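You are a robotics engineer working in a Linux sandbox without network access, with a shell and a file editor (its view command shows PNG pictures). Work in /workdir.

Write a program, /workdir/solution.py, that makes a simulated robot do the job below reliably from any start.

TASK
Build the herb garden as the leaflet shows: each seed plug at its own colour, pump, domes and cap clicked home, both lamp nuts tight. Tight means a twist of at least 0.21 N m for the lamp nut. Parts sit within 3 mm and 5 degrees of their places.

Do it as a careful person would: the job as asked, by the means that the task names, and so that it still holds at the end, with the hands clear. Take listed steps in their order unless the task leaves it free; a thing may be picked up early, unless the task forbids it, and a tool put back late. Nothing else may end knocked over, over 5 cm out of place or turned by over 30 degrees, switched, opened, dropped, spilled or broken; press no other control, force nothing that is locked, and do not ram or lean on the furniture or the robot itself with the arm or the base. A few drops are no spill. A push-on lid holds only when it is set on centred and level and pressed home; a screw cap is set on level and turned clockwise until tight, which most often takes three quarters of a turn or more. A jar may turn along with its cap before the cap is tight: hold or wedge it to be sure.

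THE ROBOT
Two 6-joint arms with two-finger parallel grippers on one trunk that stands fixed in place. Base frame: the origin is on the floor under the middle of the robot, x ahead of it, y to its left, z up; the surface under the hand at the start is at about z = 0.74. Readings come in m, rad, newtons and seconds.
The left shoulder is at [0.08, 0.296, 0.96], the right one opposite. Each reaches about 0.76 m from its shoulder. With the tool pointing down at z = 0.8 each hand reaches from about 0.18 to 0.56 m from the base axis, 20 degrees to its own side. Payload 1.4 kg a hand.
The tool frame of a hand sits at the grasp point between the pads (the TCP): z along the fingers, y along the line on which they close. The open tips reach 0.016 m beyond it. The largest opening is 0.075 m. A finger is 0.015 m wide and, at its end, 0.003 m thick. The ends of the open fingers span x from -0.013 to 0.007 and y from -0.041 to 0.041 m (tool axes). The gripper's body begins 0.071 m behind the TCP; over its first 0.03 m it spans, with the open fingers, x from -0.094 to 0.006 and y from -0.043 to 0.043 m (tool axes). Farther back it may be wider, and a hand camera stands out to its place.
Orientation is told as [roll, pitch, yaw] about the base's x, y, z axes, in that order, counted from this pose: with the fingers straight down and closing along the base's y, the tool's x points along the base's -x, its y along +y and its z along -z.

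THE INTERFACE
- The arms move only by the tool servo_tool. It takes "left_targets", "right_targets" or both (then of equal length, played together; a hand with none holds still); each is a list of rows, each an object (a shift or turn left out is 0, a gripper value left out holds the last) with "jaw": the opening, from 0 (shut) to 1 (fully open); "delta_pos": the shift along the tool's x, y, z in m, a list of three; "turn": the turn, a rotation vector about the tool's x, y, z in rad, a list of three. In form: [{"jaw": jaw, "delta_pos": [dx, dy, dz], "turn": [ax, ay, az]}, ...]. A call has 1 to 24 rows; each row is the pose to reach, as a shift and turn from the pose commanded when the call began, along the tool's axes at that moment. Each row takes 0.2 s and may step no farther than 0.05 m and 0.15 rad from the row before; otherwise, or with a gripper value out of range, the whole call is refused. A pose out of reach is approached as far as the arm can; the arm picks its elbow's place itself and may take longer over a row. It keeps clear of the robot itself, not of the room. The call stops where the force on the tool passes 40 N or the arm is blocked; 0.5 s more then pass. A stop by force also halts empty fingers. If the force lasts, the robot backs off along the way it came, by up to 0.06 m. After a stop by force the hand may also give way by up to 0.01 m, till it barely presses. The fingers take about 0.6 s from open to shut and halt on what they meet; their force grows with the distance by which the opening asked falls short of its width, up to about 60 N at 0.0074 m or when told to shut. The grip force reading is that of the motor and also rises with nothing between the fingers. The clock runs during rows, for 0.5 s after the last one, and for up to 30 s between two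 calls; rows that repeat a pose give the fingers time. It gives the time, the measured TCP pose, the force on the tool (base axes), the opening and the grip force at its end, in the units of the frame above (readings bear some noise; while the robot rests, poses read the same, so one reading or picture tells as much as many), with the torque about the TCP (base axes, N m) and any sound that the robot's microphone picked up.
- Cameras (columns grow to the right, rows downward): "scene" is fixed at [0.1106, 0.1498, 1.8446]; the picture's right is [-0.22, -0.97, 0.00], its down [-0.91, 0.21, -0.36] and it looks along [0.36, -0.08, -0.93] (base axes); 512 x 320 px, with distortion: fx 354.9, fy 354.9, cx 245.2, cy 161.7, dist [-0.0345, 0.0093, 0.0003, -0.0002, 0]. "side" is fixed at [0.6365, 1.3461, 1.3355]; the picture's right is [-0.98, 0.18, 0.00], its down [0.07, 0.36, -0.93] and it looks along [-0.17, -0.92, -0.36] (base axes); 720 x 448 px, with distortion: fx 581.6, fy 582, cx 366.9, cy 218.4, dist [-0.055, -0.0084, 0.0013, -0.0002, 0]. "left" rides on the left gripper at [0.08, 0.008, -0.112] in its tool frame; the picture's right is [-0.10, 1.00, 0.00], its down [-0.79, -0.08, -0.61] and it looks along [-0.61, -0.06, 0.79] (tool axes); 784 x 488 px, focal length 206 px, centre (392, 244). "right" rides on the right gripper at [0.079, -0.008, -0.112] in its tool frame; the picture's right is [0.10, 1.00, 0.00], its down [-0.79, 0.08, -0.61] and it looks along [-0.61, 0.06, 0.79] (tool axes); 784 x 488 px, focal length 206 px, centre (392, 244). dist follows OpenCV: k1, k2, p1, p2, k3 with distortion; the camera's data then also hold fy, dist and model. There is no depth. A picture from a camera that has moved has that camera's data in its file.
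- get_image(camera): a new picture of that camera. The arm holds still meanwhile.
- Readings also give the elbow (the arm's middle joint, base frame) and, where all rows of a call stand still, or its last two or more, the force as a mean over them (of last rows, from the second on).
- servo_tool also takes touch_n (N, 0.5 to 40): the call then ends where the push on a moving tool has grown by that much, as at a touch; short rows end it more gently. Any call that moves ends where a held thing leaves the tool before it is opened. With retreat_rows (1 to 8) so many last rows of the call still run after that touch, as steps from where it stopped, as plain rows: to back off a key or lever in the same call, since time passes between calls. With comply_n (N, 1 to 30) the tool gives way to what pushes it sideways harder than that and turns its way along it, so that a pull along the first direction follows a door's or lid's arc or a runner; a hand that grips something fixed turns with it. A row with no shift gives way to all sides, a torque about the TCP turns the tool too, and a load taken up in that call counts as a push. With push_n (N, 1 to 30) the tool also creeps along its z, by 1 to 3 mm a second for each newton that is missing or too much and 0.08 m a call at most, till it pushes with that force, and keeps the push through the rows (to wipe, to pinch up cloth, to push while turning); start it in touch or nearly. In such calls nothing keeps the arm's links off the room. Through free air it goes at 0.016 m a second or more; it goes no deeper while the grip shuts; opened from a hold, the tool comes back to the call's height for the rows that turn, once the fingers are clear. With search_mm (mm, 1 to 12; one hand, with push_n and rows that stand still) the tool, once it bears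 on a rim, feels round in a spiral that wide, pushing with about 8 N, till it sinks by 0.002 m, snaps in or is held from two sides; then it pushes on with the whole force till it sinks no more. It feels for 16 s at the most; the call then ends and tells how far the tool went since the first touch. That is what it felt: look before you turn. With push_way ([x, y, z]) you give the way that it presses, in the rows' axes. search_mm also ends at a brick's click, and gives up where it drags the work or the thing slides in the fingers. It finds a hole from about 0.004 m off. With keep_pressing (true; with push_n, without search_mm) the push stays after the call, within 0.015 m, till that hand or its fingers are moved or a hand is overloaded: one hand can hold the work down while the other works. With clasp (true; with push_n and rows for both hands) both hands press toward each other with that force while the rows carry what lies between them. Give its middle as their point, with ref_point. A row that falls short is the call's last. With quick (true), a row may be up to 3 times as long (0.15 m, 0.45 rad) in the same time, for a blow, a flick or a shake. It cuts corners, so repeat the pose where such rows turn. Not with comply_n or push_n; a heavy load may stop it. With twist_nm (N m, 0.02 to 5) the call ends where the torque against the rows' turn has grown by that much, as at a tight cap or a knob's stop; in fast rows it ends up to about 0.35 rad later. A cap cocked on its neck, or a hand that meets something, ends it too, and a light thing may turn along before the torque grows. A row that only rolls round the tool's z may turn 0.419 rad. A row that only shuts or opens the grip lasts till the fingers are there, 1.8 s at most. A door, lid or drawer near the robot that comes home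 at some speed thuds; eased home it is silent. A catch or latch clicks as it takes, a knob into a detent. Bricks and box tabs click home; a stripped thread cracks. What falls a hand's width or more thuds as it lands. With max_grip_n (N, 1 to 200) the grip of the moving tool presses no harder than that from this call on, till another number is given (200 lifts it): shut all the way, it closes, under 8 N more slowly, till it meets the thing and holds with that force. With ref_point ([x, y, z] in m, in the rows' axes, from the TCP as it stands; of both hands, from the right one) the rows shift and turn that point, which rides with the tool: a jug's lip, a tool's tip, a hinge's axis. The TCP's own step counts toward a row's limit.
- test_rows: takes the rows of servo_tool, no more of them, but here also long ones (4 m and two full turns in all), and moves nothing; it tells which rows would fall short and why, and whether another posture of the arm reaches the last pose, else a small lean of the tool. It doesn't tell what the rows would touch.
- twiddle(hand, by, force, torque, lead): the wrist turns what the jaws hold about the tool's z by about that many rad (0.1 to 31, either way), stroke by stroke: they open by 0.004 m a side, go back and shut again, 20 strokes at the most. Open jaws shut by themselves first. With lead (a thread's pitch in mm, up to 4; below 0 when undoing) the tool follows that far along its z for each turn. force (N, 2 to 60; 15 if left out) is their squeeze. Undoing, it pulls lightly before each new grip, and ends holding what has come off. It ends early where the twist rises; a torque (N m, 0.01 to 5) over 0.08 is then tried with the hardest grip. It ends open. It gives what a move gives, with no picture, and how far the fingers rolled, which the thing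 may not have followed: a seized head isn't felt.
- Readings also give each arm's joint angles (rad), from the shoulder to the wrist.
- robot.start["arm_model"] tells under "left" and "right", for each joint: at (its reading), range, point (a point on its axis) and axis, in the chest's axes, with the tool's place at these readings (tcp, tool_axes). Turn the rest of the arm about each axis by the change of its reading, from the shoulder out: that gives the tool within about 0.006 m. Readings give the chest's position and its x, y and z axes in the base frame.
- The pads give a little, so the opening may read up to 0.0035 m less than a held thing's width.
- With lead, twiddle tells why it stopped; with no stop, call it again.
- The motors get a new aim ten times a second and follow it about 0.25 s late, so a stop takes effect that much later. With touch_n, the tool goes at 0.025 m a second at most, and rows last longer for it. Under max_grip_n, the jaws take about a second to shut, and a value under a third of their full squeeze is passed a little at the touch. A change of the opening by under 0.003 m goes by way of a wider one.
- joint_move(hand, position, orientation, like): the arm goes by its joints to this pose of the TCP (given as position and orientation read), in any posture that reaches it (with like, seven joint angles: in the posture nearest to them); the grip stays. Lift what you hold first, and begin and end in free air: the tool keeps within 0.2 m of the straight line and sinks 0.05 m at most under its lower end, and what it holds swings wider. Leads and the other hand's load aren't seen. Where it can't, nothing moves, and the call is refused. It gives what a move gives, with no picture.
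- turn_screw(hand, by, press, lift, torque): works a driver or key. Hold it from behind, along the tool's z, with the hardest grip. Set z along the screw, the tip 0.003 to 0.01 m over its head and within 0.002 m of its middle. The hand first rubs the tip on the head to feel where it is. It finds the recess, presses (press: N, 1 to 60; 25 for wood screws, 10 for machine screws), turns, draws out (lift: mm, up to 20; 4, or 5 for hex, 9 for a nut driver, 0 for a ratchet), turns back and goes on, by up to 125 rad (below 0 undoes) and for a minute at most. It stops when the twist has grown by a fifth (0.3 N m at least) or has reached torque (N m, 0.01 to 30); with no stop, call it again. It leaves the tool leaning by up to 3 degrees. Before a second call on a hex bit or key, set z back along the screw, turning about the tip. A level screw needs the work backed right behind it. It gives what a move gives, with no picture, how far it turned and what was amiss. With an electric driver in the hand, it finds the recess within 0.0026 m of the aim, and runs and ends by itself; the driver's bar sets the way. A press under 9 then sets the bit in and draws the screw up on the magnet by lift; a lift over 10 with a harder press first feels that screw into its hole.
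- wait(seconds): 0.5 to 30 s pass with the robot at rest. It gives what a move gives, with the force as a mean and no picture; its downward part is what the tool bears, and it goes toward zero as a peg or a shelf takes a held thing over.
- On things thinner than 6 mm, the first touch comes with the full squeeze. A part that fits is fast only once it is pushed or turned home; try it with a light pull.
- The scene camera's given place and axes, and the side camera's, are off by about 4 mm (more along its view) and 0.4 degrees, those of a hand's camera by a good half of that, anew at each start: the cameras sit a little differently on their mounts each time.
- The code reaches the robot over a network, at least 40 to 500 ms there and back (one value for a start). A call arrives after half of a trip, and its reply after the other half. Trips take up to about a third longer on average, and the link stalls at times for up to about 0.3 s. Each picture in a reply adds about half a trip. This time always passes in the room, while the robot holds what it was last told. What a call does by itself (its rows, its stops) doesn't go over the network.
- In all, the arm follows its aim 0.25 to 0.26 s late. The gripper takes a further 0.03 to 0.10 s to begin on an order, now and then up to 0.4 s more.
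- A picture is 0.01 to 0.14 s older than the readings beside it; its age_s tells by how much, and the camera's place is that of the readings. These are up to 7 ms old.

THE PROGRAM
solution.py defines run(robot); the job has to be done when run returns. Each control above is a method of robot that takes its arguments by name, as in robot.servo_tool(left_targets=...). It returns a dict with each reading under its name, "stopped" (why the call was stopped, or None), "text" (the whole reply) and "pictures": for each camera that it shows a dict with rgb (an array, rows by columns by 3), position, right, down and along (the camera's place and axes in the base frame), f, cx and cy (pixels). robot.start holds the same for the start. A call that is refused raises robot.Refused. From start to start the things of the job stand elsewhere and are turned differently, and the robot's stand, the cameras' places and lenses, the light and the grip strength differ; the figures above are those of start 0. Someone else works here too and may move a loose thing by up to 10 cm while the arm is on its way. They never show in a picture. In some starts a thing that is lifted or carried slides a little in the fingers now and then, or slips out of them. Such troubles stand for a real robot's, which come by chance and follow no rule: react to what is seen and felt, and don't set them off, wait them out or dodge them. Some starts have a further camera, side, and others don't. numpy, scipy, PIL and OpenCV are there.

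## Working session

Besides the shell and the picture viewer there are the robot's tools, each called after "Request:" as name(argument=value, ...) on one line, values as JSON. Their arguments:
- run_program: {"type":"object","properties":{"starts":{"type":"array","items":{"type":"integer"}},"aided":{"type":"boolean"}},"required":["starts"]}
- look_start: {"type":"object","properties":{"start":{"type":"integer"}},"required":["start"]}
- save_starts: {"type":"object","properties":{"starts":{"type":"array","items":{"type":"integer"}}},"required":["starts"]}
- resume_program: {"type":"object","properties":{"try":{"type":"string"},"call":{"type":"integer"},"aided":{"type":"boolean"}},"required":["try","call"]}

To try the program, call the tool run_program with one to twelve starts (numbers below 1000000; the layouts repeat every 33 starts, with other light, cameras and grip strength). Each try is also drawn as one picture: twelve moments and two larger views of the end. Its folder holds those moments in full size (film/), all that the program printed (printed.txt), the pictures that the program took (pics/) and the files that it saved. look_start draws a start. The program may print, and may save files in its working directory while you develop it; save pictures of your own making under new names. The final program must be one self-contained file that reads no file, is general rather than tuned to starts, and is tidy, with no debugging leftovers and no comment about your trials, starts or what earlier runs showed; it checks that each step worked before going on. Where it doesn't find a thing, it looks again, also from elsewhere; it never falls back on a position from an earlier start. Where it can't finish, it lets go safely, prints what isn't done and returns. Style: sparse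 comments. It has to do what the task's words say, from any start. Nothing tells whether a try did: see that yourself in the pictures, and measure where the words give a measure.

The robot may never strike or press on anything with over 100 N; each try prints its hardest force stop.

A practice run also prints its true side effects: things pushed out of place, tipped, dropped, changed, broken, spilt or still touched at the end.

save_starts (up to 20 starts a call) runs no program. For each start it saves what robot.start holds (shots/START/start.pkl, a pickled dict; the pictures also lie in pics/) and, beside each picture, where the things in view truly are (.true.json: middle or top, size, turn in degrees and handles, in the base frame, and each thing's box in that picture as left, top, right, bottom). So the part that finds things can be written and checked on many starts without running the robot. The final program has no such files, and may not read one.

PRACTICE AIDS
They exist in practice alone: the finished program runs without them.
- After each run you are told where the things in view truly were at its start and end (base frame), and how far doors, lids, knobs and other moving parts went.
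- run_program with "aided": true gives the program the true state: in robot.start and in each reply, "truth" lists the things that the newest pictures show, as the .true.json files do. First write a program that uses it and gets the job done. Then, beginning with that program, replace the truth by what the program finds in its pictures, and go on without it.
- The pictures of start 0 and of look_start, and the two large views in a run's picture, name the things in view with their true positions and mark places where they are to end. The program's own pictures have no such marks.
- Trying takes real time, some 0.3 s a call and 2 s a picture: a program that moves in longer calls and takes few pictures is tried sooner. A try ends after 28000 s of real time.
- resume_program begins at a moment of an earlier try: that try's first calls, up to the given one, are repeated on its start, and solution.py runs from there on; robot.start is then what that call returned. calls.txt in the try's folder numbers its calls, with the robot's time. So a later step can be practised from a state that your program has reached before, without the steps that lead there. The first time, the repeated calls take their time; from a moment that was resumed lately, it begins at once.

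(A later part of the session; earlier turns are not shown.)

```bash
cd /workdir && ls && ls src exp runs && wc -l src/*.py
```

```text
build.py
cache
dev.py
devpickle.py
ed.py
exp
geo.py
jt.py
lg.sh
mont.py
off.py
pics
runs
see.py
shots
solution.py
src
start0
tk.py
tr.py
v
exp:
a3.py
a5.py
base0.py
base1.py
cache.py
cols.py
common.py
det.py
dims0.py
dims1.py
dims2.py
e1.py
e2.py
e3.py
e4.py
e5.py
fake.py
fitfinger.py
fitk.py
fitk2.py
manh.py
ortho.py
sfm.py

runs:
003_start4
004_start0
005_start0
005_start10
005_start4
006_start0
006_start10
006_start4
008_start10
009_start10
010_start17
011_start17
012_start10
012_start4
013_start0
013_start1
013_start21
013_start3
013_start8
014_start10
014_start4
015_start4
016_start10
016_start3
016_start4
017_start4
018_start4
019_start10
019_start3
019_start4
020_start3
020_start4

src:
01_base.py
02_belief.py
03_solids.py
04_parts.py
05_view.py
06_calib.py
07_world.py
08_arm.py
09_motion.py
10_grasps.py
11_hands.py
12_job.py
  169 src/01_base.py
  176 src/02_belief.py
  123 src/03_solids.py
   95 src/04_parts.py
  196 src/05_view.py
   87 src/06_calib.py
  255 src/07_world.py
  146 src/08_arm.py
  142 src/09_motion.py
  134 src/10_grasps.py
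  173 src/11_hands.py
  201 src/12_job.py
 1897 total
```

```bash
cd /workdir && cat src/01_base.py src/02_belief.py src/03_solids.py src/04_parts.py
```

```text
"""Builds the herb garden with two soft arms, guided by their hand cameras."""
import copy
import functools
import itertools
import os
import weakref
from collections import namedtuple

os.environ.setdefault('OPENBLAS_NUM_THREADS', '1')

import cv2
import numpy as np
from numpy.linalg import inv, norm
from scipy.spatial import ConvexHull

cv2.setNumThreads(1)


# ---------------------------------------------------------------- geometry

MM = 0.001
DEG = np.pi / 180
TABLE = 0.74
EX, EY, EZ = np.eye(3)
DOWN = np.diag([-1.0, 1.0, -1.0])


def unit(v):
    return v / (norm(v, axis=-1, keepdims=True) + 1e-12)


def cross(a, b):
    return a[..., (1, 2, 0)] * b[..., (2, 0, 1)] - a[..., (2, 0, 1)] * b[..., (1, 2, 0)]


def wrap(angle, period=2 * np.pi):
    return (angle + period / 2) % period - period / 2


def rot(vector):
    return cv2.Rodrigues(np.array(vector, float))[0]


def rotvec(R):
    v = np.array([R[2, 1] - R[1, 2], R[0, 2] - R[2, 0], R[1, 0] - R[0, 1]]) / 2
    c = (R[0, 0] + R[1, 1] + R[2, 2] - 1) / 2
    return unit(v) * np.arctan2(norm(v), c) if c > -0.9 else cv2.Rodrigues(R)[0].ravel()


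def rx(angle):
    return rot((angle, 0, 0))


def ry(angle):
    return rot((0, angle, 0))


def rz(angle):
    return rot((0, 0, angle))


def pose(position=(0, 0, 0), R=None):
    T = np.eye(4)
    T[:3, 3] = position
    if R is not None:
        T[:3, :3] = R
    return T


def small(twist):
    return pose(twist[:3], rot(twist[3:]))


def difference(A, B):
    """The shift and turn from pose A to pose B, in A's axes."""
    D = inv(A) @ B
    return np.r_[D[:3, 3], rotvec(D[:3, :3])]


def carry(T, points):
    return points @ T[:3, :3].T + T[:3, 3]


def raised(T, height):
    return pose(EZ * height) @ T


def yaw_of(T):
    return np.arctan2(T[1, 0] - T[0, 1], T[0, 0] + T[1, 1])


def tilt_of(T):
    return np.arccos(np.clip(T[2, 2], -1, 1))


def adjoint(T):
    A = np.zeros((6, 6))
    A[:3, :3] = A[3:, 3:] = T[:3, :3]
    A[:3, 3:] = cross(T[:3, 3], T[:3, :3].T).T
    return A


# ---------------------------------------------------------------- kinematics

SIDES = {'left': 1, 'right': -1}
UPPER_ARM, FOREARM, WRIST = 0.264, np.array([0.245, 0, 0.06]), 0.074
STRAIGHT = np.arctan2(FOREARM[2], FOREARM[0])
TCP = np.array([0.044, 0, 0.1663])
JOINT_LOW = np.array([-2.4, -1.45, 0.63, -1.51, -1.51, -2.03])
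JOINT_HIGH = np.array([2.4, 2.0, 2.95, 1.51, 1.51, 2.03])


def shoulder(side):
    return pose((0.06, 0.3 * SIDES[side], 0.96))


def linkage(q):
    """Tool pose, joint points and joint axes, all from the shoulder."""
    A = rz(q[0])
    P = A @ ry(q[1] + q[2] + q[3] - np.pi)
    R = P @ rx(q[4]) @ rz(q[5]) @ DOWN
    points = np.cumsum([np.zeros(3), 0.02 * A[:, 0], A @ ry(q[1])[:, 2] * UPPER_ARM,
                        A @ ry(q[1] + q[2] - np.pi / 2) @ FOREARM, -WRIST * P[:, 2], np.zeros(3)], axis=0)
    axes = np.array([EZ, A[:, 1], A[:, 1], A[:, 1], P[:, 0], -R[:, 2]])
    return pose(points[5] + R @ TCP, R), points, axes


def forward(q):
    return linkage(q)[0]


def levers(q, point=(0, 0, 0)):
    """How each joint shifts and turns a point that rides with the tool."""
    T, points, axes = linkage(q)
    return np.c_[cross(axes, carry(T, np.array(point)) - points), axes].T


def folded(x, z, pitch):
    """The three parallel joints for a wrist this far out and up and a pitch of the hand, or None."""
    fore = np.hypot(FOREARM[0], FOREARM[2])
    c = (x * x + z * z - UPPER_ARM ** 2 - fore ** 2) / (2 * UPPER_ARM * fore)
    if abs(c) > 1:
        return None
    bend = np.arccos(c)
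    lift = np.arctan2(x, z) - np.arctan2(fore * np.sin(bend), UPPER_ARM + fore * c)
    elbow = bend + STRAIGHT
    return lift, elbow, pitch + np.pi - lift - elbow


def inverse(T):
    """Joint angles for a tool pose from the shoulder, or None if it is too far."""
    w = T[:3, 3] - T[:3, :3] @ TCP
    azimuth = np.arctan2(w[1], w[0])
    M = rz(-azimuth) @ T[:3, :3] @ DOWN
    pitch = np.arctan2(M[0, 2], M[2, 2])
    middle = folded(np.hypot(w[0], w[1]) - 0.02 + WRIST * np.sin(pitch), w[2] + WRIST * np.cos(pitch), pitch)
    return middle and np.array([azimuth, *middle, -np.arcsin(M[1, 2]), np.arctan2(M[1, 0], M[1, 1])])


def lifted(q, height):
    """The posture in which the wrist is this much higher, drawn in if need be."""
    x, _, z = linkage(q * (0, 1, 1, 1, 1, 1))[1][3] - 0.02 * EX
    z, reach = min(z + height, max(z, 0.32)), max(0.46, np.hypot(x, z))
    middle = folded(min(x, np.sqrt(reach ** 2 - z ** 2)), z, q[1:4].sum() - np.pi)
    return np.clip([q[0], *middle, *q[4:]], JOINT_LOW, JOINT_HIGH)


def joint_margin(q):
    return -1.0 if q is None else min((q - JOINT_LOW).min(), (JOINT_HIGH - q).min())
# ---------------------------------------------------------------- estimation

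class Belief:
    """One Gaussian over the arms' errors, the camera mounts and the poses of all things."""

    SLOTS = 80

    def __init__(self):
        self.size = 6 * self.SLOTS
        self.P = np.zeros((self.size, self.size))
        self.blocks = weakref.WeakValueDictionary()

    def enrol(self, block):
        slot = next(k for k in range(self.SLOTS) if k not in self.blocks)
        self.blocks[slot] = block
        return slice(6 * slot, 6 * slot + 6)

    def shift(self, step):
        for block in self.blocks.values():
            block.nudge(step[block.at])

    def spread(self, J):
        used = J.any(axis=0)
        return J[:, used] @ self.P[np.ix_(used, used)] @ J[:, used].T

    def gain(self, J, information):
        PJ = self.P @ J.T
        return PJ @ inv(np.eye(len(J)) + information @ J @ PJ), PJ

    def update(self, J, information, pull):
        """Takes in a measurement of J @ state, given in information form."""
        K, PJ = self.gain(J, information)
        change = K @ information @ PJ.T
        self.P -= (change + change.T) / 2
        self.shift(K @ pull)

    def derive(self, block, F, sigma):
        """Makes a block's error F @ state plus fresh noise."""
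        rows = F @ self.P
        own = rows @ F.T + np.diag(np.square(sigma) * np.ones(6))
        self.P[block.at] = rows
        self.P[:, block.at] = rows.T
        self.P[block.at, block.at] = own


class Block:
    """Six uncertain numbers."""

    def __init__(self, belief, sigma, value=(0,) * 6):
        self.belief = belief
        self.at = belief.enrol(self)
        self.value = np.array(value, float)
        self.forget(sigma)

    def forget(self, sigma):
        P = self.belief.P
        P[self.at] = P[:, self.at] = 0
        P[self.at, self.at] = np.diag(np.square(sigma) * np.ones(6))

    def nudge(self, step):
        self.value += step


class Frame(Block):
    """An uncertain pose on a parent frame, or in the room."""

    def __init__(self, belief, T, sigma, parent=None):
        super().__init__(belief, sigma)
        self.local, self.parent = T, parent

    def nudge(self, step):
        self.local = self.local @ small(step)

    @property
    def T(self):
        return self.parent.T @ self.local if self.parent else self.local

    def jacobian(self, parent=None):
        """How the state moves this frame, as a twist in the room's axes."""
        parent = parent or self.parent
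        J = parent.jacobian() if parent else np.zeros((6, self.belief.size))
        J[:, self.at] += adjoint(parent.T @ self.local if parent else self.local)
        return J

    def attach(self, parent):
        T = self.T
        F = adjoint(inv(T)) @ (self.jacobian() - (parent.jacobian() if parent else 0))
        self.belief.derive(self, F, 0)
        self.parent, self.local = parent, inv(parent.T) @ T if parent else T

    def loosen(self, sigma, axes=None):
        """Adds doubt, in the frame's own axes or those of another pose."""
        A = np.eye(6) if axes is None else adjoint(inv(self.T) @ axes)
        self.belief.P[self.at, self.at] += A * np.square(sigma) @ A.T

    def pin(self, T, sigma, axes, anchor=None):
        """Takes in that the frame lies at a pose which is fixed to the room or to an anchor, unless that is absurd."""
        J = adjoint(inv(axes)) @ (self.jacobian() - (anchor.jacobian() if anchor else 0))
        information, miss = np.diag(sigma ** -2), difference(axes, T @ inv(self.T) @ axes)
        likely = miss @ np.linalg.solve(self.belief.spread(J) + np.diag(sigma ** 2), miss) < 30
        if likely:
            self.belief.update(J, information, information @ miss)
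        dbg2('pin', likely, miss / doubt(1, 1))
        return likely


FREE = 1e6


def doubt(shift, turn):
    """Standard deviations of a pose from millimetres and degrees."""
    return np.r_[np.ones(3) * shift * MM, np.ones(3) * turn * DEG]


class ArmModel:
    """How an arm's true pose differs from what its motors read."""

    MIDDLE = np.array([0, 0.4, 1.4, 1.0, 0, 0])
    PLAY = np.array([0.06, 0.06, 0.06, 0.12, 0.12, 0.12]) * DEG
    MASSES = np.triu(np.tile([0, 1.47, 0.98, 0.47, 0.4, 0.55], (6, 1)))

    def __init__(self, belief, side):
        self.belief = belief
        self.base = Frame(belief, shoulder(side) @ pose((0.004, 0, -0.006), ry(-0.012)), doubt(7, 0.35))
        self.offset = Block(belief, np.array([0.5, 1.2, 1.2, 3.5, 2.5, 3.5]) * DEG)
        self.gain = Block(belief, [0.003, 0.006, 0.004, 0.006, 0.006, 0.003], [0, 0, 0, -0.004, -0.005, 0])
        self.sag = Block(belief, [0.003, 0.001, 0.002, 0.004, 0.004, 0], [0.002, 0.0005, 0, 0.004, 0, 0])
        self.backlash = Block(belief, 0.0007, np.array([3.0, 1.0, 0.2, 0.8, 2.2, 1.4]) / 1000)

    def weight(self, q):
        T, points, axes = linkage(q)
        centres = np.array([points[0], points[1:3].mean(0), points[2:4].mean(0), points[4] + 0.05 * axes[4],
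                            points[4], points[4] + 0.08 * T[:3, 2]])
        moments = self.MASSES @ centres - self.MASSES.sum(1)[:, None] * points
        return (axes * cross(moments, -9.81 * EZ)).sum(1)

    def factors(self, q):
        """What each group of errors does to the joints; a nearly stretched arm falls short of its reading."""
        sag = np.diag(self.weight(q))
        sag[1:4, 0] = np.array([-0.49, 1, -0.51]) / max(q[2] - STRAIGHT, 0.3) ** 3
        return [(self.offset, np.eye(6)), (self.gain, np.diag(q - self.MIDDLE)), (self.sag, sag)]

    def error(self, q):
        return sum(factor @ block.value for block, factor in self.factors(q))


class Posture(Block):
    """An arm at one set of readings, with the play that its joints have there."""

    def __init__(self, model, q, drive, before=None):
        super().__init__(model.belief, model.PLAY)
        self.model, self.q = model, q
        self.factors = model.factors(q) + [(model.backlash, -np.diag(drive))]
        if before:
            kept = 0.8 * np.exp(-norm(q - before.q))
            F = np.zeros((6, self.belief.size))
            F[:, before.at] = kept * np.eye(6)
            self.belief.derive(self, F, model.PLAY * np.sqrt(1 - kept ** 2))
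            self.value = kept * before.value

    @property
    def angles(self):
        return self.q + self.value + sum(factor @ block.value for block, factor in self.factors)

    @property
    def T(self):
        return self.model.base.T @ forward(self.angles)

    def jacobian(self):
        _, points, axes = linkage(self.angles)
        columns = adjoint(self.model.base.T) @ np.c_[cross(points, axes), axes].T
        J = self.model.base.jacobian()
        J[:, self.at] = columns
        for block, factor in self.factors:
            J[:, block.at] = columns @ factor
        return J
# ---------------------------------------------------------------- shapes

def line(a, b):
    """Edge samples, each a point and the stretch of edge that it stands for."""
    n = int(np.clip(norm(b - a) / (1.5 * MM), 1, 60))
    return np.c_[a + np.outer((np.arange(n) + 0.5) / n, b - a), np.tile((b - a) / n, (n, 1))]


class Polytope:
    """The convex hull of some corners."""

    def __init__(self, corners, pairs=None):
        self.corners = np.array(corners, float) * MM
        self.planes = np.unique(ConvexHull(self.corners).equations.round(7), axis=0)
        if pairs is None:
            on = np.abs(self.corners @ self.planes[:, :3].T + self.planes[:, 3]) < 1e-6
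            pairs = np.argwhere(np.triu(on.astype(int) @ on.T, 1) >= 2)
        self.samples = np.vstack([np.zeros((0, 6))] + [line(self.corners[i], self.corners[j]) for i, j in pairs])

    def edges(self, eye):
        return self.samples

    def span(self, eye, rays):
        """Where rays enter and leave, and how far the faces there look up."""
        slope = self.planes[:, :3] @ rays.T + 1e-15
        t = -(self.planes[:, :3] @ eye + self.planes[:, 3])[:, None] / slope
        enter, leave = np.where(slope < 0, t, -9), np.where(slope > 0, t, 9)
        return enter.max(0), leave.min(0), self.planes[enter.argmax(0), 2], self.planes[leave.argmin(0), 2]

    def distance(self, points, topless=False):
        planes = self.planes[self.planes[:, 2] < 0.99] if topless else self.planes
        return (planes[:, :3] @ points.T + planes[:, 3:]).max(0)


class Round:
    """An upright cylinder or cone."""

    def __init__(self, low, high, width, top_width=None, x=0):
        self.z = np.array([low, high]) * MM
        self.r = np.array([width, top_width or width]) * MM / 2
        self.centre = EX * x * MM
        self.flare = (self.r[1] - self.r[0]) / (self.z[1] - self.z[0])
        n = int(np.clip(self.r.max() * 4000, 16, 80))
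        turn = np.arange(n) * 2 * np.pi / n
        out = np.c_[np.cos(turn), np.sin(turn), 0 * turn]
        self.samples = np.vstack([np.c_[self.centre + r * out + z * EZ, cross(EZ, out) * r * turn[1]]
                                  for r, z in zip(self.r, self.z)])
        self.corners = self.samples[:, :3]

    def edges(self, eye):
        x, y, z = eye - self.centre
        c = (self.r[0] + self.flare * (z - self.z[0])) / (np.hypot(x, y) + 1e-9)
        limbs = []
        for turn in np.arctan2(y, x) + np.arccos(c) * np.array([-1, 1]) if abs(c) < 1 else ():
            limbs.append(line(*(self.centre + np.c_[self.r * np.cos(turn), self.r * np.sin(turn), self.z])))
        return np.vstack([self.samples] + limbs)

    def span(self, eye, rays):
        x, y, z = eye - self.centre
        dx, dy, dz = rays.T + 1e-15
        radius, growth = self.r[0] + self.flare * (z - self.z[0]), self.flare * dz
        a, b = dx * dx + dy * dy - growth ** 2, x * dx + y * dy - radius * growth
        root = np.sqrt(np.maximum(b * b - a * (x * x + y * y - radius ** 2), 0))
        enter = np.where((a < 0) & (growth < 0), -9, (-b - root) / a)
        leave = np.where((a < 0) & (growth > 0), 9, (-b + root) / a)
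        ends = (self.z[:, None] - z) / dz
        first, last, side = ends.min(0), ends.max(0), -self.flare / np.hypot(1, self.flare)
        return (np.maximum(enter, first), np.minimum(leave, last),
                np.where(first > enter, -np.sign(dz), side), np.where(last < leave, np.sign(dz), side))

    def distance(self, points, topless=False):
        x, y, z = (points - self.centre).T
        side = (np.hypot(x, y) - self.r[0] - self.flare * (z - self.z[0])) / np.hypot(1, self.flare)
        return np.maximum(side, self.z[0] - z if topless else np.maximum(self.z[0] - z, z - self.z[1]))


def box(length, width, low, high, x=0, y=0):
    return Polytope(list(itertools.product((x - length / 2, x + length / 2),
                                           (y - width / 2, y + width / 2), (low, high))))


Solid = namedtuple('Solid', 'colour body pockets', defaults=[()])


class Shape:
    """Coloured convex solids with pockets cut into them."""

    def __init__(self, *solids):
        self.solids = solids
        self.pieces = list(dict.fromkeys(p for s in solids for p in (s.body, *s.pockets)))
        self.corners = np.vstack([s.body.corners for s in solids])
        self.low, self.high = self.corners.min(0), self.corners.max(0)
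        self.centre = (self.low + self.high) / 2
        self.radius = norm(self.corners - self.centre, axis=1).max()
        self.levers = norm((self.high - self.centre) * (1 - np.eye(3)), axis=1)

    def points(self):
        """Points about 6 mm apart on its edges."""
        points = np.vstack([self.corners] + [s.body.edges(EX)[:, :3] for s in self.solids])
        return points[np.unique((points / (6 * MM)).round(), axis=0, return_index=True)[1]]

    def edges(self, eye):
        return np.vstack([piece.edges(eye) for piece in self.pieces])

    def cast(self, eye, rays):
        """Depth and shaded colour of what each ray meets."""
        depth, colour = np.full(len(rays), 9.0), np.zeros((len(rays), 3))
        spans = {piece: piece.span(eye, rays) for piece in self.pieces}
        for solid in self.solids:
            t, end, up, _ = spans[solid.body]
            for pocket in solid.pockets:
                enter, leave, _, floor = spans[pocket]
                within = (enter < t + 1e-6) & (t < leave)
                t, up = np.where(within, leave, t), np.where(within, -floor, up)
            hit = (t > 0) & (t < end - 1e-6) & (t < depth)
            depth[hit] = t[hit]
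            colour[hit] = np.outer(0.8 + 0.2 * up[hit], solid.colour)
        return depth, colour

    def distance(self, points):
        return np.min([np.max([s.body.distance(points)] + [-p.distance(points, True) for p in s.pockets], axis=0)
                       for s in self.solids], axis=0)
# ---------------------------------------------------------------- the kit and the hands (mm)

WOOD, WHITE, DARK, TEAL = (130, 99, 66), (180, 179, 173), (55, 55, 54), (62, 142, 138)
GLASS, SOIL, MIRROR = (132, 146, 144), (58, 48, 42), (np.nan,) * 3
HERBS = {'basil': ((62, 124, 66), -118), 'thyme': ((102, 72, 138), -58),
         'dill': ((185, 152, 42), 58), 'chive': ((160, 54, 50), 118)}
POST_X = 166
STORED = np.array([(-42, 0, 8), (42, 0, 8)]) * MM
# A finger in sections: z, x of its back edge, and y of its inner and outer face.
FINGER = np.array([(16, -3.7, 0, 2.6), (-10, -26.6, 0.8, 7.0), (-50, -62, 2.7, 23.2), (-63, -92, 3, 28)])
OPEN = 0.075


@functools.lru_cache(maxsize=200)
def hand(width):
    """The gripper at an opening, in the tool's axes; of its edges only the outline is kept."""
    solids = [Solid(DARK, Polytope(list(itertools.product((-94, 7), (-43, 43), (-87, -56))), [])),
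              Solid(DARK, Round(-215, -86, 57, x=-44))]
    for s, k in itertools.product((-1, 1), range(3)):
        corners = [(x, s * (y + width / MM / 2), z) for z, back, inner, outer in FINGER[k:k + 2]
                   for x in (back, 6.6) for y in (inner, outer)]
        solids.append(Solid(DARK, Polytope(corners, [(0, 4), (3, 7)] if k < 2 else [])))
    return Shape(*solids)


@functools.lru_cache(maxsize=200)
def hand_balls(width):
    """Centres and radii of balls that cover the fingers, the gripper's body and its camera."""
    balls = [(80, 0, -116, 26)] + [(x, 0, -119, 14) for x in (10, 30, 50)]
    balls += [(-44, 0, z, 40) for z in (-120, -155, -190)]
    balls += [(x, y, z, 6) for x in np.linspace(-91, 4, 7) for y in np.linspace(-40, 40, 6) for z in (-60, -84)]
    for z in (16, 11, 5, -2, -10, -19, -29, -40, -52):
        back, inner, outer = (np.interp(z, FINGER[::-1, 0], FINGER[::-1, k]) for k in (1, 2, 3))
        balls += [(x, s * (y + width / MM / 2), z, 0) for x in np.linspace(back, 6.6, 3 if z > 0 else 5)
                  for y in (inner, outer) for s in (-1, 1)]
    return np.array(balls) * MM


def kit():
    bore, filler, ends = Round(28, 49, 26.8), Round(0, 22.8, 20.4), (-POST_X, POST_X)
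    shapes = {
        'tank': Shape(Solid(WHITE, box(368, 119.8, 0, 69.4), [box(294, 107.6, 7, 69.4)]
                            + [box(17, 17, 40, 69.4, x) for x in ends]),
                      Solid(TEAL, box(46, 38, 7, 13), [box(41.6, 33.6, 7, 13), box(13, 38, 7, 13)]),
                      Solid(TEAL, box(100, 0.2, 20.8, 51, y=-60))),
        'deck': Shape(Solid(DARK, box(291.6, 106, 0, 4.5), [Round(0, 4.5, 31, x=x) for _, x in HERBS.values()]
                            + [filler]),
                      Solid(DARK, Round(4.5, 22.8, 26.6), [filler]),
                      *[Solid(colour, box(48.4, 21.6, 4.5, 4.8, x, -37.4)) for colour, x in HERBS.values()]),
        'basket': Shape(Solid(WHITE, Round(0, 35.8, 24.4, 30), [bore]), Solid(WHITE, Round(35.8, 37.8, 42.4), [bore]),
                        Solid(WHITE, Round(37.8, 49, 32), [bore])),
        'dome': Shape(Solid(GLASS, Round(0, 28.6, 39.8)), Solid(GLASS, Round(28.6, 33.6, 39.8, 33.8))),
        'cap': Shape(Solid(TEAL, Round(0, 18.2, 35.6))),
        'nut': Shape(Solid(DARK, Round(0, 13, 30.4))),
        'pump': Shape(Solid(DARK, box(39.7, 31.7, 0, 27.6)), Solid(DARK, Round(27.6, 35.5, 7.2))),
        'bar': Shape(Solid(WHITE, box(368, 48, 0, 15.7), [Round(0, 15.7, 10, x=x) for x in ends]),
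                     Solid(TEAL, box(279.4, 15.6, 15.7, 15.9))),
        'post': Shape(Solid(MIRROR, box(15.8, 15.8, 0, 149.7)), Solid(MIRROR, Round(149.7, 174.5, 7.4))),
        'rack': Shape(Solid(WOOD, box(251, 52, 6, 19.5), [Round(6, 19.5, 23.4, x=x) for x in (-90, -30, 30, 90)]),
                      Solid(WOOD, box(320, 52, 0, 6))),
        'holder': Shape(Solid(WOOD, box(150, 50, 0, 8)),
                        *[Solid(WOOD, box(30, 30, 8, 29, x), [box(18.4, 18.4, 8, 29, x)]) for x in (-42, 42)]),
        'leaflet': Shape(Solid(WHITE, Polytope([(x + d, y, z) for x, z in ((0, 0), (150, 260))
                                                for d in (0, 3) for y in (-210, 210)]))),
    }
    shapes['stand'] = Shape(*shapes['holder'].solids, *[Solid(MIRROR, body) for x in (-42, 42) for body in (
        box(15.8, 15.8, 8, 157.7, x), Round(157.7, 182.5, 7.4, x=x))])
    for herb, (colour, _) in HERBS.items():
        shapes[herb] = Shape(Solid(SOIL, Round(0, 41.3, 18.7, 24)), Solid(colour, Round(41.3, 59, 24)))
    return shapes


SHAPES = kit()
COUNTS = {'basket': 4, 'dome': 4, 'post': 2, 'nut': 2}
# The turn about its own z after which a part looks the same; round parts are not listed.
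SYMMETRY = {'tank': 360, 'deck': 360, 'leaflet': 360, 'bar': 180, 'pump': 180, 'rack': 180, 'holder': 180,
            'stand': 180, 'post': 90}
# The turns from upright in which a part comes to rest once it has tipped over.
TIPPED = {**{herb: [ry(86.4 * DEG)] for herb in HERBS}}


def resting(kind, R):
    """A part's pose on the plane z = 0, turned by R, with its middle over the origin."""
    shape = SHAPES[kind]
    return pose((*-(R @ shape.centre)[:2], -(shape.corners @ R[2]).min()), R)


def levelled(kind, T):
    """The nearest pose in which a part lies still on a level floor."""
    ups = [R[2] for R in [np.eye(3)] + TIPPED.get(kind, [])]
    if kind not in SYMMETRY:
        ups = [np.r_[unit(T[2, :2]) * norm(up[:2]), up[2]] for up in ups]
    up = max(ups, key=lambda up: up @ T[2, :3])
    middle = pose(carry(T, SHAPES[kind].centre))
    return middle @ pose(R=rot(cross(T[:3, :3] @ up, EZ))) @ inv(middle) @ T
```

```bash
cd /workdir && cat src/05_view.py src/06_calib.py
```

```text
# ---------------------------------------------------------------- pictures

Posed = namedtuple('Posed', 'T shape')
Match = namedtuple('Match', 'T support amount surprise information pull', defaults=[0] * 5)
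SEEN = 0.45
VIVID = np.float32(2 * np.eye(3) - 1 / 3)


def cast(scene, eye, rays):
    """Depth, colour and index of what each ray meets; the colour of the room is unknown."""
    depth, colour, owner = np.full(len(rays), 8.0), np.full((len(rays), 3), np.nan), np.full(len(rays), -1)
    centres = np.reshape([carry(T, shape.centre) for T, shape in scene], (-1, 3)) - eye
    gap = (centres ** 2).sum(1) - [shape.radius ** 2 for _, shape in scene]
    towards = centres @ rays.T > np.where(gap > 0, np.sqrt(np.abs(gap)), -9)[:, None]
    for k in np.flatnonzero(towards.any(1)):
        (T, shape), near = scene[k], np.flatnonzero(towards[k])
        origin, local = (eye - T[:3, 3]) @ T[:3, :3], rays[near] @ T[:3, :3] + 1e-12
        low, high = (shape.low - origin) / local, (shape.high - origin) / local
        boxed = np.minimum(low, high).max(1) < np.minimum(np.maximum(low, high).min(1), depth[near])
        if boxed.any():
            t, c = shape.cast(origin, local[boxed])
            closer = t < depth[near[boxed]]
            hit = near[boxed][closer]
            depth[hit], colour[hit], owner[hit] = t[closer], c[closer], k
    return depth, colour, owner


class View:
    """A hand camera's picture, tied to the posture in which it was taken."""

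    def __init__(self, arm, picture):
        self.arm, self.posture, self.width = arm, arm.posture, arm.width
        self.rgb = np.ascontiguousarray(picture['rgb'], np.uint8)
        self.focal = picture['f']
        self.middle = np.array([picture['cx'], picture['cy']]) - 0.5
        self.lens = np.array([[self.focal, 0, self.middle[0]], [0, self.focal, self.middle[1]], [0, 0, 1]])

    @property
    def T(self):
        return self.posture.T @ self.arm.camera.local

    def jacobian(self):
        return self.arm.camera.jacobian(self.posture)

    def robot(self):
        return [Posed(self.posture.T, hand(self.width))]

    def hidden(self):
        mask, to_camera = np.zeros(self.rgb.shape[:2], np.uint8), inv(self.T)
        for T, shape in self.robot():
            for solid in shape.solids:
                corners = carry(to_camera @ T, solid.body.corners)
                if corners[:, 2].max() > 0.05:
                    corners[:, 2] = np.maximum(corners[:, 2], 0.01)
                    cv2.fillConvexPoly(mask, cv2.convexHull(self.pixels(corners).astype(np.int32)), 1)
        return cv2.dilate(mask, np.ones((11, 11), np.uint8)) > 0

    def pixels(self, points):
        """Projects points given in the camera's axes."""
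        return points[..., :2] / np.maximum(points[..., 2:], 1e-4) * self.focal + self.middle

    def rays(self, pixels):
        flat = (pixels - self.middle) / self.focal
        return unit(np.concatenate([flat, np.ones_like(flat[..., :1])], axis=-1))

    def contains(self, pixels):
        return (np.abs(pixels - self.middle) < self.middle - 4).all(-1)

    def shows(self, T, shape):
        return self.contains(self.pixels(carry(inv(self.T) @ T, np.vstack([shape.centre, shape.corners])))).any()

    def colours(self, pixels):
        return cv2.remap(self.rgb, pixels.astype(np.float32), None, cv2.INTER_LINEAR,
                         borderMode=cv2.BORDER_REPLICATE) * self.arm.balance


class Outline:
    """The edges that a view should show of one shape, with the step in colour across each."""

    def __init__(self, view, T, shape, others):
        self.view, camera = view, view.T
        self.to_camera = inv(camera)
        self.samples = shape.edges(carry(inv(T), camera[:3, 3]))
        points, pixels, normals, length = self.project(T)
        run = np.cumsum(length * view.contains(pixels))
        kept = np.diff(run // max(2.5, run[-1] / 700), prepend=0) > 0
        probes = pixels[kept] + normals[kept] * np.reshape([-1.6, -0.1, 0.1, 1.6], (4, 1, 1))
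        depth, colour, owner = cast([Posed(T, shape)] + others, camera[:3, 3],
                                    view.rays(probes.reshape(-1, 2)) @ camera[:3, :3].T)
        depth, colour, owner = depth.reshape(4, -1), colour.reshape(4, -1, 3) @ VIVID, owner.reshape(4, -1)
        behind = depth / norm(points[kept], axis=1) - 1
        step = colour[2] - colour[1]
        crowded = np.maximum(norm(colour[0] - colour[1], axis=1), norm(colour[3] - colour[2], axis=1))
        seen = ((behind[1:3].max(0) > -0.003) & ((owner == 0) | (behind > -0.02)).all(0) & (owner[1:3] == 0).any(0)
                & ~(crowded > 15 + 0.6 * norm(step, axis=1)))
        self.index = np.flatnonzero(kept)[seen]
        self.samples, self.step = self.samples[self.index], step[seen]
        self.contrast = norm(self.step, axis=1)
        self.weight = np.clip(np.nan_to_num(self.contrast, nan=60) / 80, 0.1, 1)

    def project(self, T):
        C = self.to_camera @ T
        points = carry(C, self.samples[:, :3])
        pixels = self.view.pixels(points)
        along = self.view.pixels(points + self.samples[:, 3:] @ C[:3, :3].T) - pixels
        return points, pixels, unit(along)[:, ::-1] * (1, -1), norm(along, axis=1)

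    def sensitivity(self, T):
        """Pixels by which each sample moves across its edge for a small change of the pose."""
        points, _, normals, _ = self.project(T)
        slope = np.c_[normals, -(normals * points[:, :2]).sum(1) / points[:, 2]] * self.view.focal / points[:, 2:]
        slope = slope @ (self.to_camera @ T)[:3, :3]
        return np.c_[slope, cross(self.samples[:, :3], slope)]

    def peaks(self, T, reach):
        """Strength (0 to 1) and exact place of the picture's edges along each sample's normal."""
        _, pixels, normals, _ = self.project(T)
        offsets = np.arange(-reach - 2, reach + 3)
        track = pixels[:, None] + offsets[:, None] * normals[:, None]
        strip = sum(self.view.colours(track + side * normals[:, None, ::-1] * (1, -1)) for side in (-1, 0, 1))
        slope = (strip[:, 2:] - strip[:, :-2]) @ VIVID / 6
        size, signed = norm(slope, axis=2), (slope @ unit(np.nan_to_num(self.step))[:, :, None])[..., 0]
        response = np.where((self.contrast > 50)[:, None], np.maximum(1.5 * signed - 0.5 * size, 0), size)
        before, here, after = response[:, :-2], response[:, 1:-1], response[:, 2:]
        floor = 3.2 + 0.04 * np.nan_to_num(self.contrast, nan=20)[:, None]
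        strength = ((here > before) & (here >= after)) * here ** 3 / (here ** 3 + floor ** 3)
        return strength, offsets[2:-2] + np.clip((after - before) / (np.abs(4 * here - 2 * before - 2 * after) + 1e-6), -1, 1)


DRAWS = np.random.default_rng(1).normal(size=(1200, 6))


def search(J, strength, weight):
    """The whitened change of pose that lays most samples onto edges."""
    spread, reach = np.median(norm(J, axis=1)), strength.shape[1] // 2
    offsets, draws = np.arange(2 * reach + 1), DRAWS[:1200 if spread > 3 else 300]
    cloud = 1.3 * draws
    for scale in (0.25, 0.1, 0.04):
        blur = max(0.8, scale * spread)
        table = np.minimum(strength @ np.exp(-((offsets - offsets[:, None]) / blur) ** 2 / 2), 1)
        cells = np.clip(cloud @ J.T + reach + 0.5, 0, 2 * reach).astype(int) + np.arange(len(J)) * len(offsets)
        score = table.take(cells) @ weight / weight.sum() - 0.006 * (cloud ** 2).sum(1)
        best = cloud[np.argsort(-score)[:10]]
        cloud = np.tile(best, (30, 1)) + scale * DRAWS[-300:]
    return best[0]


def fit(views, T, shape, covariance, others):
    """Lays a shape onto the edges in the views, starting from an uncertain pose."""
    values, axes = np.linalg.eigh(covariance)
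    L, z, drawn = axes * np.sqrt(np.maximum(values, 0)), np.zeros(6), None
    for stage in range(3):
        now = T @ small(L @ z)
        if drawn is None or np.abs(J @ (z - drawn)).mean() > 1:
            outlines = [Outline(view, now, shape, [p for p in view.robot() if p.shape is not shape] + others)
                        for view in views]
            outlines, drawn = [o for o in outlines if len(o.samples)], z
            if sum(o.weight.sum() for o in outlines) < 4:
                return Match(T)
        full = np.vstack([o.sensitivity(now) for o in outlines])
        J, weight = full @ L, np.concatenate([o.weight for o in outlines])
        reach = int(np.clip(3 * norm(J, axis=1).max() + 1, 3, 45)) if stage == 0 else 3
        strength, place = map(np.vstack, zip(*[o.peaks(now, reach) for o in outlines]))
        if stage == 0:
            z = search(J, strength, weight) if reach > 4 else z
            continue
        start = z
        for sigma in (1.3, 1.0, 0.8) if stage == 1 else (0.8, 0.7, 0.7):
            miss = place - (J @ (z - start))[:, None]
            share = strength * np.exp(-(miss / sigma) ** 2 / 2)
            share *= (weight / (0.2 + share.sum(1)) / 0.5 ** 2)[:, None]
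            firmness, force = share.sum(1), (share * place).sum(1)
            z = start + np.linalg.solve(J.T * firmness @ J + np.eye(6), J.T @ force - start)
    support = (strength * np.exp(-(miss / 1.2) ** 2 / 2)).max(1) @ weight / weight.sum()
    # Bright faces seem to swell or shrink; that is solved for and dropped.
    full = np.c_[full, np.concatenate([np.tanh(np.nan_to_num(o.step).sum(1) / 100) for o in outlines])]
    H, b = full.T * firmness @ full, full.T @ force
    swell = H[:6, 6] / (H[6, 6] + 1 / 0.15 ** 2)
    information, pull = H[:6, :6] - np.outer(swell, H[6, :6]), b[:6] - swell * b[6]
    return Match(T @ small(L @ z), support, weight.sum(), z @ z, information, pull + information @ L @ start)


def observe(view, T, jacobian, shape, others):
    """Measures one shape in one view and, if it is there, corrects the belief."""
    belief = view.posture.belief
    J = adjoint(inv(T)) @ (jacobian - view.jacobian())
    jitter = 0.1 * MM + 0.15 * norm(T[:3, 3] - view.T[:3, 3]) / view.focal
    noise = np.diag((jitter / np.r_[1, 1, 1, shape.levers]) ** 2)
    match = fit([view], T, shape, 2 * belief.spread(J) + noise, others)
    if match.surprise > 25:
        return match._replace(support=0)
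    if match.support > SEEN:
        damping = inv(np.eye(6) + match.information @ noise)
        belief.update(J, damping @ match.information, damping @ match.pull)
    return match
# ---------------------------------------------------------------- calibration

def calibrate_mount(views):
    """Places a camera on its hand by the gripper's outline, which all its pictures share."""
    view = copy.copy(views[-1])
    view.rgb = np.mean([v.rgb for v in views], axis=0).astype(np.uint8)
    return min(observe(view, view.posture.T, view.posture.jacobian(), hand(view.width), []).support for _ in range(2))


def balance_colours(views):
    """Scales a camera's colours so that the table's wood looks as it should."""
    table = np.array(list(itertools.product(np.linspace(0.33, 0.75, 20), np.linspace(-0.55, 0.55, 50), [TABLE])))
    seen = []
    for view in views:
        pixels = view.pixels(carry(inv(view.T), table))
        columns, rows = pixels[view.contains(pixels)].astype(int).T
        seen.extend(view.rgb[rows, columns])
    seen = np.float32(seen)
    views[0].arm.balance = np.float32(WOOD / np.median(seen[seen[:, 0] > 1.4 * seen[:, 2]], axis=0))


def features(view):
    """Rays and descriptors of spots, found on the picture as projected onto three fixed planes."""
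    sift = cv2.SIFT_create(900, contrastThreshold=0.012, enable_precise_upscale=True)
    grey = cv2.cvtColor(view.rgb, cv2.COLOR_RGB2GRAY)
    plane = np.array([[270, 0, 400], [0, 270, 400], [0, 0, 1.0]])
    rows, columns = np.indices(grey.shape)
    found = []
    for pitch in (0, 50 * DEG, 90 * DEG):
        to_camera = view.T[:3, :3].T @ ry(-pitch) @ DOWN @ inv(plane)
        H = inv(view.lens @ to_camera)
        free = ~view.hidden & (H[2, 0] * columns + H[2, 1] * rows + H[2, 2] > 0)
        image = cv2.warpPerspective(grey, H, (800, 800))
        mask = cv2.erode(cv2.warpPerspective(free.astype(np.uint8), H, (800, 800)), np.ones((9, 9), np.uint8))
        spots = list({spot.pt: spot for spot in sift.detect(image, mask) if spot.size < 12}.values())
        for spot in spots:
            spot.angle = 0
        spots, codes = sift.compute(image, spots)
        if len(spots) < 3:
            found.append(None)
            continue
        rays = unit(np.array([(*spot.pt, 1) for spot in spots]) @ to_camera.T)
        found.append((rays, np.sqrt(codes / codes.sum(1, keepdims=True))))
    return found


def matched_rays(first, second):
    pairs = [np.zeros((0, 6))]
    for a, b in zip(first, second):
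        if a and b:
            gap = 2 - 2 * a[1] @ b[1].T
            best, two = gap.argmin(1), np.partition(gap, 1, axis=1)
            good = (two[:, 0] < np.minimum(0.55 * two[:, 1], 0.12)) & (gap.argmin(0)[best] == np.arange(len(best)))
            pairs.append(np.c_[a[0][good], b[0][best[good]]])
    return np.vstack(pairs)


def calibrate(belief, views):
    """Finds the arms' errors for which the rays to matched spots meet. Returns where they meet."""
    found = [features(view) for view in views]
    pairs = [(i, j, matched_rays(found[i], found[j])) for i, j in itertools.combinations(range(len(views)), 2)]
    pairs = [pair for pair in pairs if len(pair[2]) >= 10]
    total = np.zeros(belief.size)
    for tolerance in np.r_[np.geomspace(0.06, 0.0015, 14), [0.0015] * 4]:
        poses = [view.T for view in views]
        information, pull, points = np.zeros((6 * len(views),) * 2), np.zeros(6 * len(views)), []
        for i, j, rays in pairs:
            A, B = poses[i], poses[j]
            a, b, base = rays[:, :3] @ A[:3, :3].T, rays[:, 3:] @ B[:3, :3].T, B[:3, 3] - A[:3, 3]
            across_a, across_b = cross(base, a), cross(base, b)
            scale = np.sqrt(((across_a ** 2).sum(1) + (across_b ** 2).sum(1)) / 2)[:, None]
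            miss = (across_a * b).sum(1, keepdims=True) / scale
            by_base = (cross(a, b) - miss * (cross(a, across_a) + cross(b, across_b)) / (2 * scale)) / scale
            by_twist = np.c_[by_base, cross(b, across_a) / scale + cross(B[:3, 3], by_base)]
            J, at = np.c_[-by_twist, by_twist], np.r_[6 * i:6 * i + 6, 6 * j:6 * j + 6]
            weighted = J / (0.003 * (1 + (miss / (2 * tolerance)) ** 2)) ** 2
            information[np.ix_(at, at)] += weighted.T @ J
            pull[at] -= weighted.T @ miss[:, 0]
            normal = cross(a, b)
            sure = (np.abs(miss[:, 0]) < 0.002) & (norm(normal, axis=1) > 0.2)
            points.extend((A[:3, 3] + a * ((across_b * normal).sum(1) / (normal ** 2).sum(1))[:, None])[sure])
        J = np.vstack([view.jacobian() for view in views])
        step = belief.gain(J, information)[0] @ (pull + information @ J @ total) - total
        belief.shift(step)
        total += step
    belief.update(J, information, 0 * pull)
    return np.reshape(points, (-1, 3))
```

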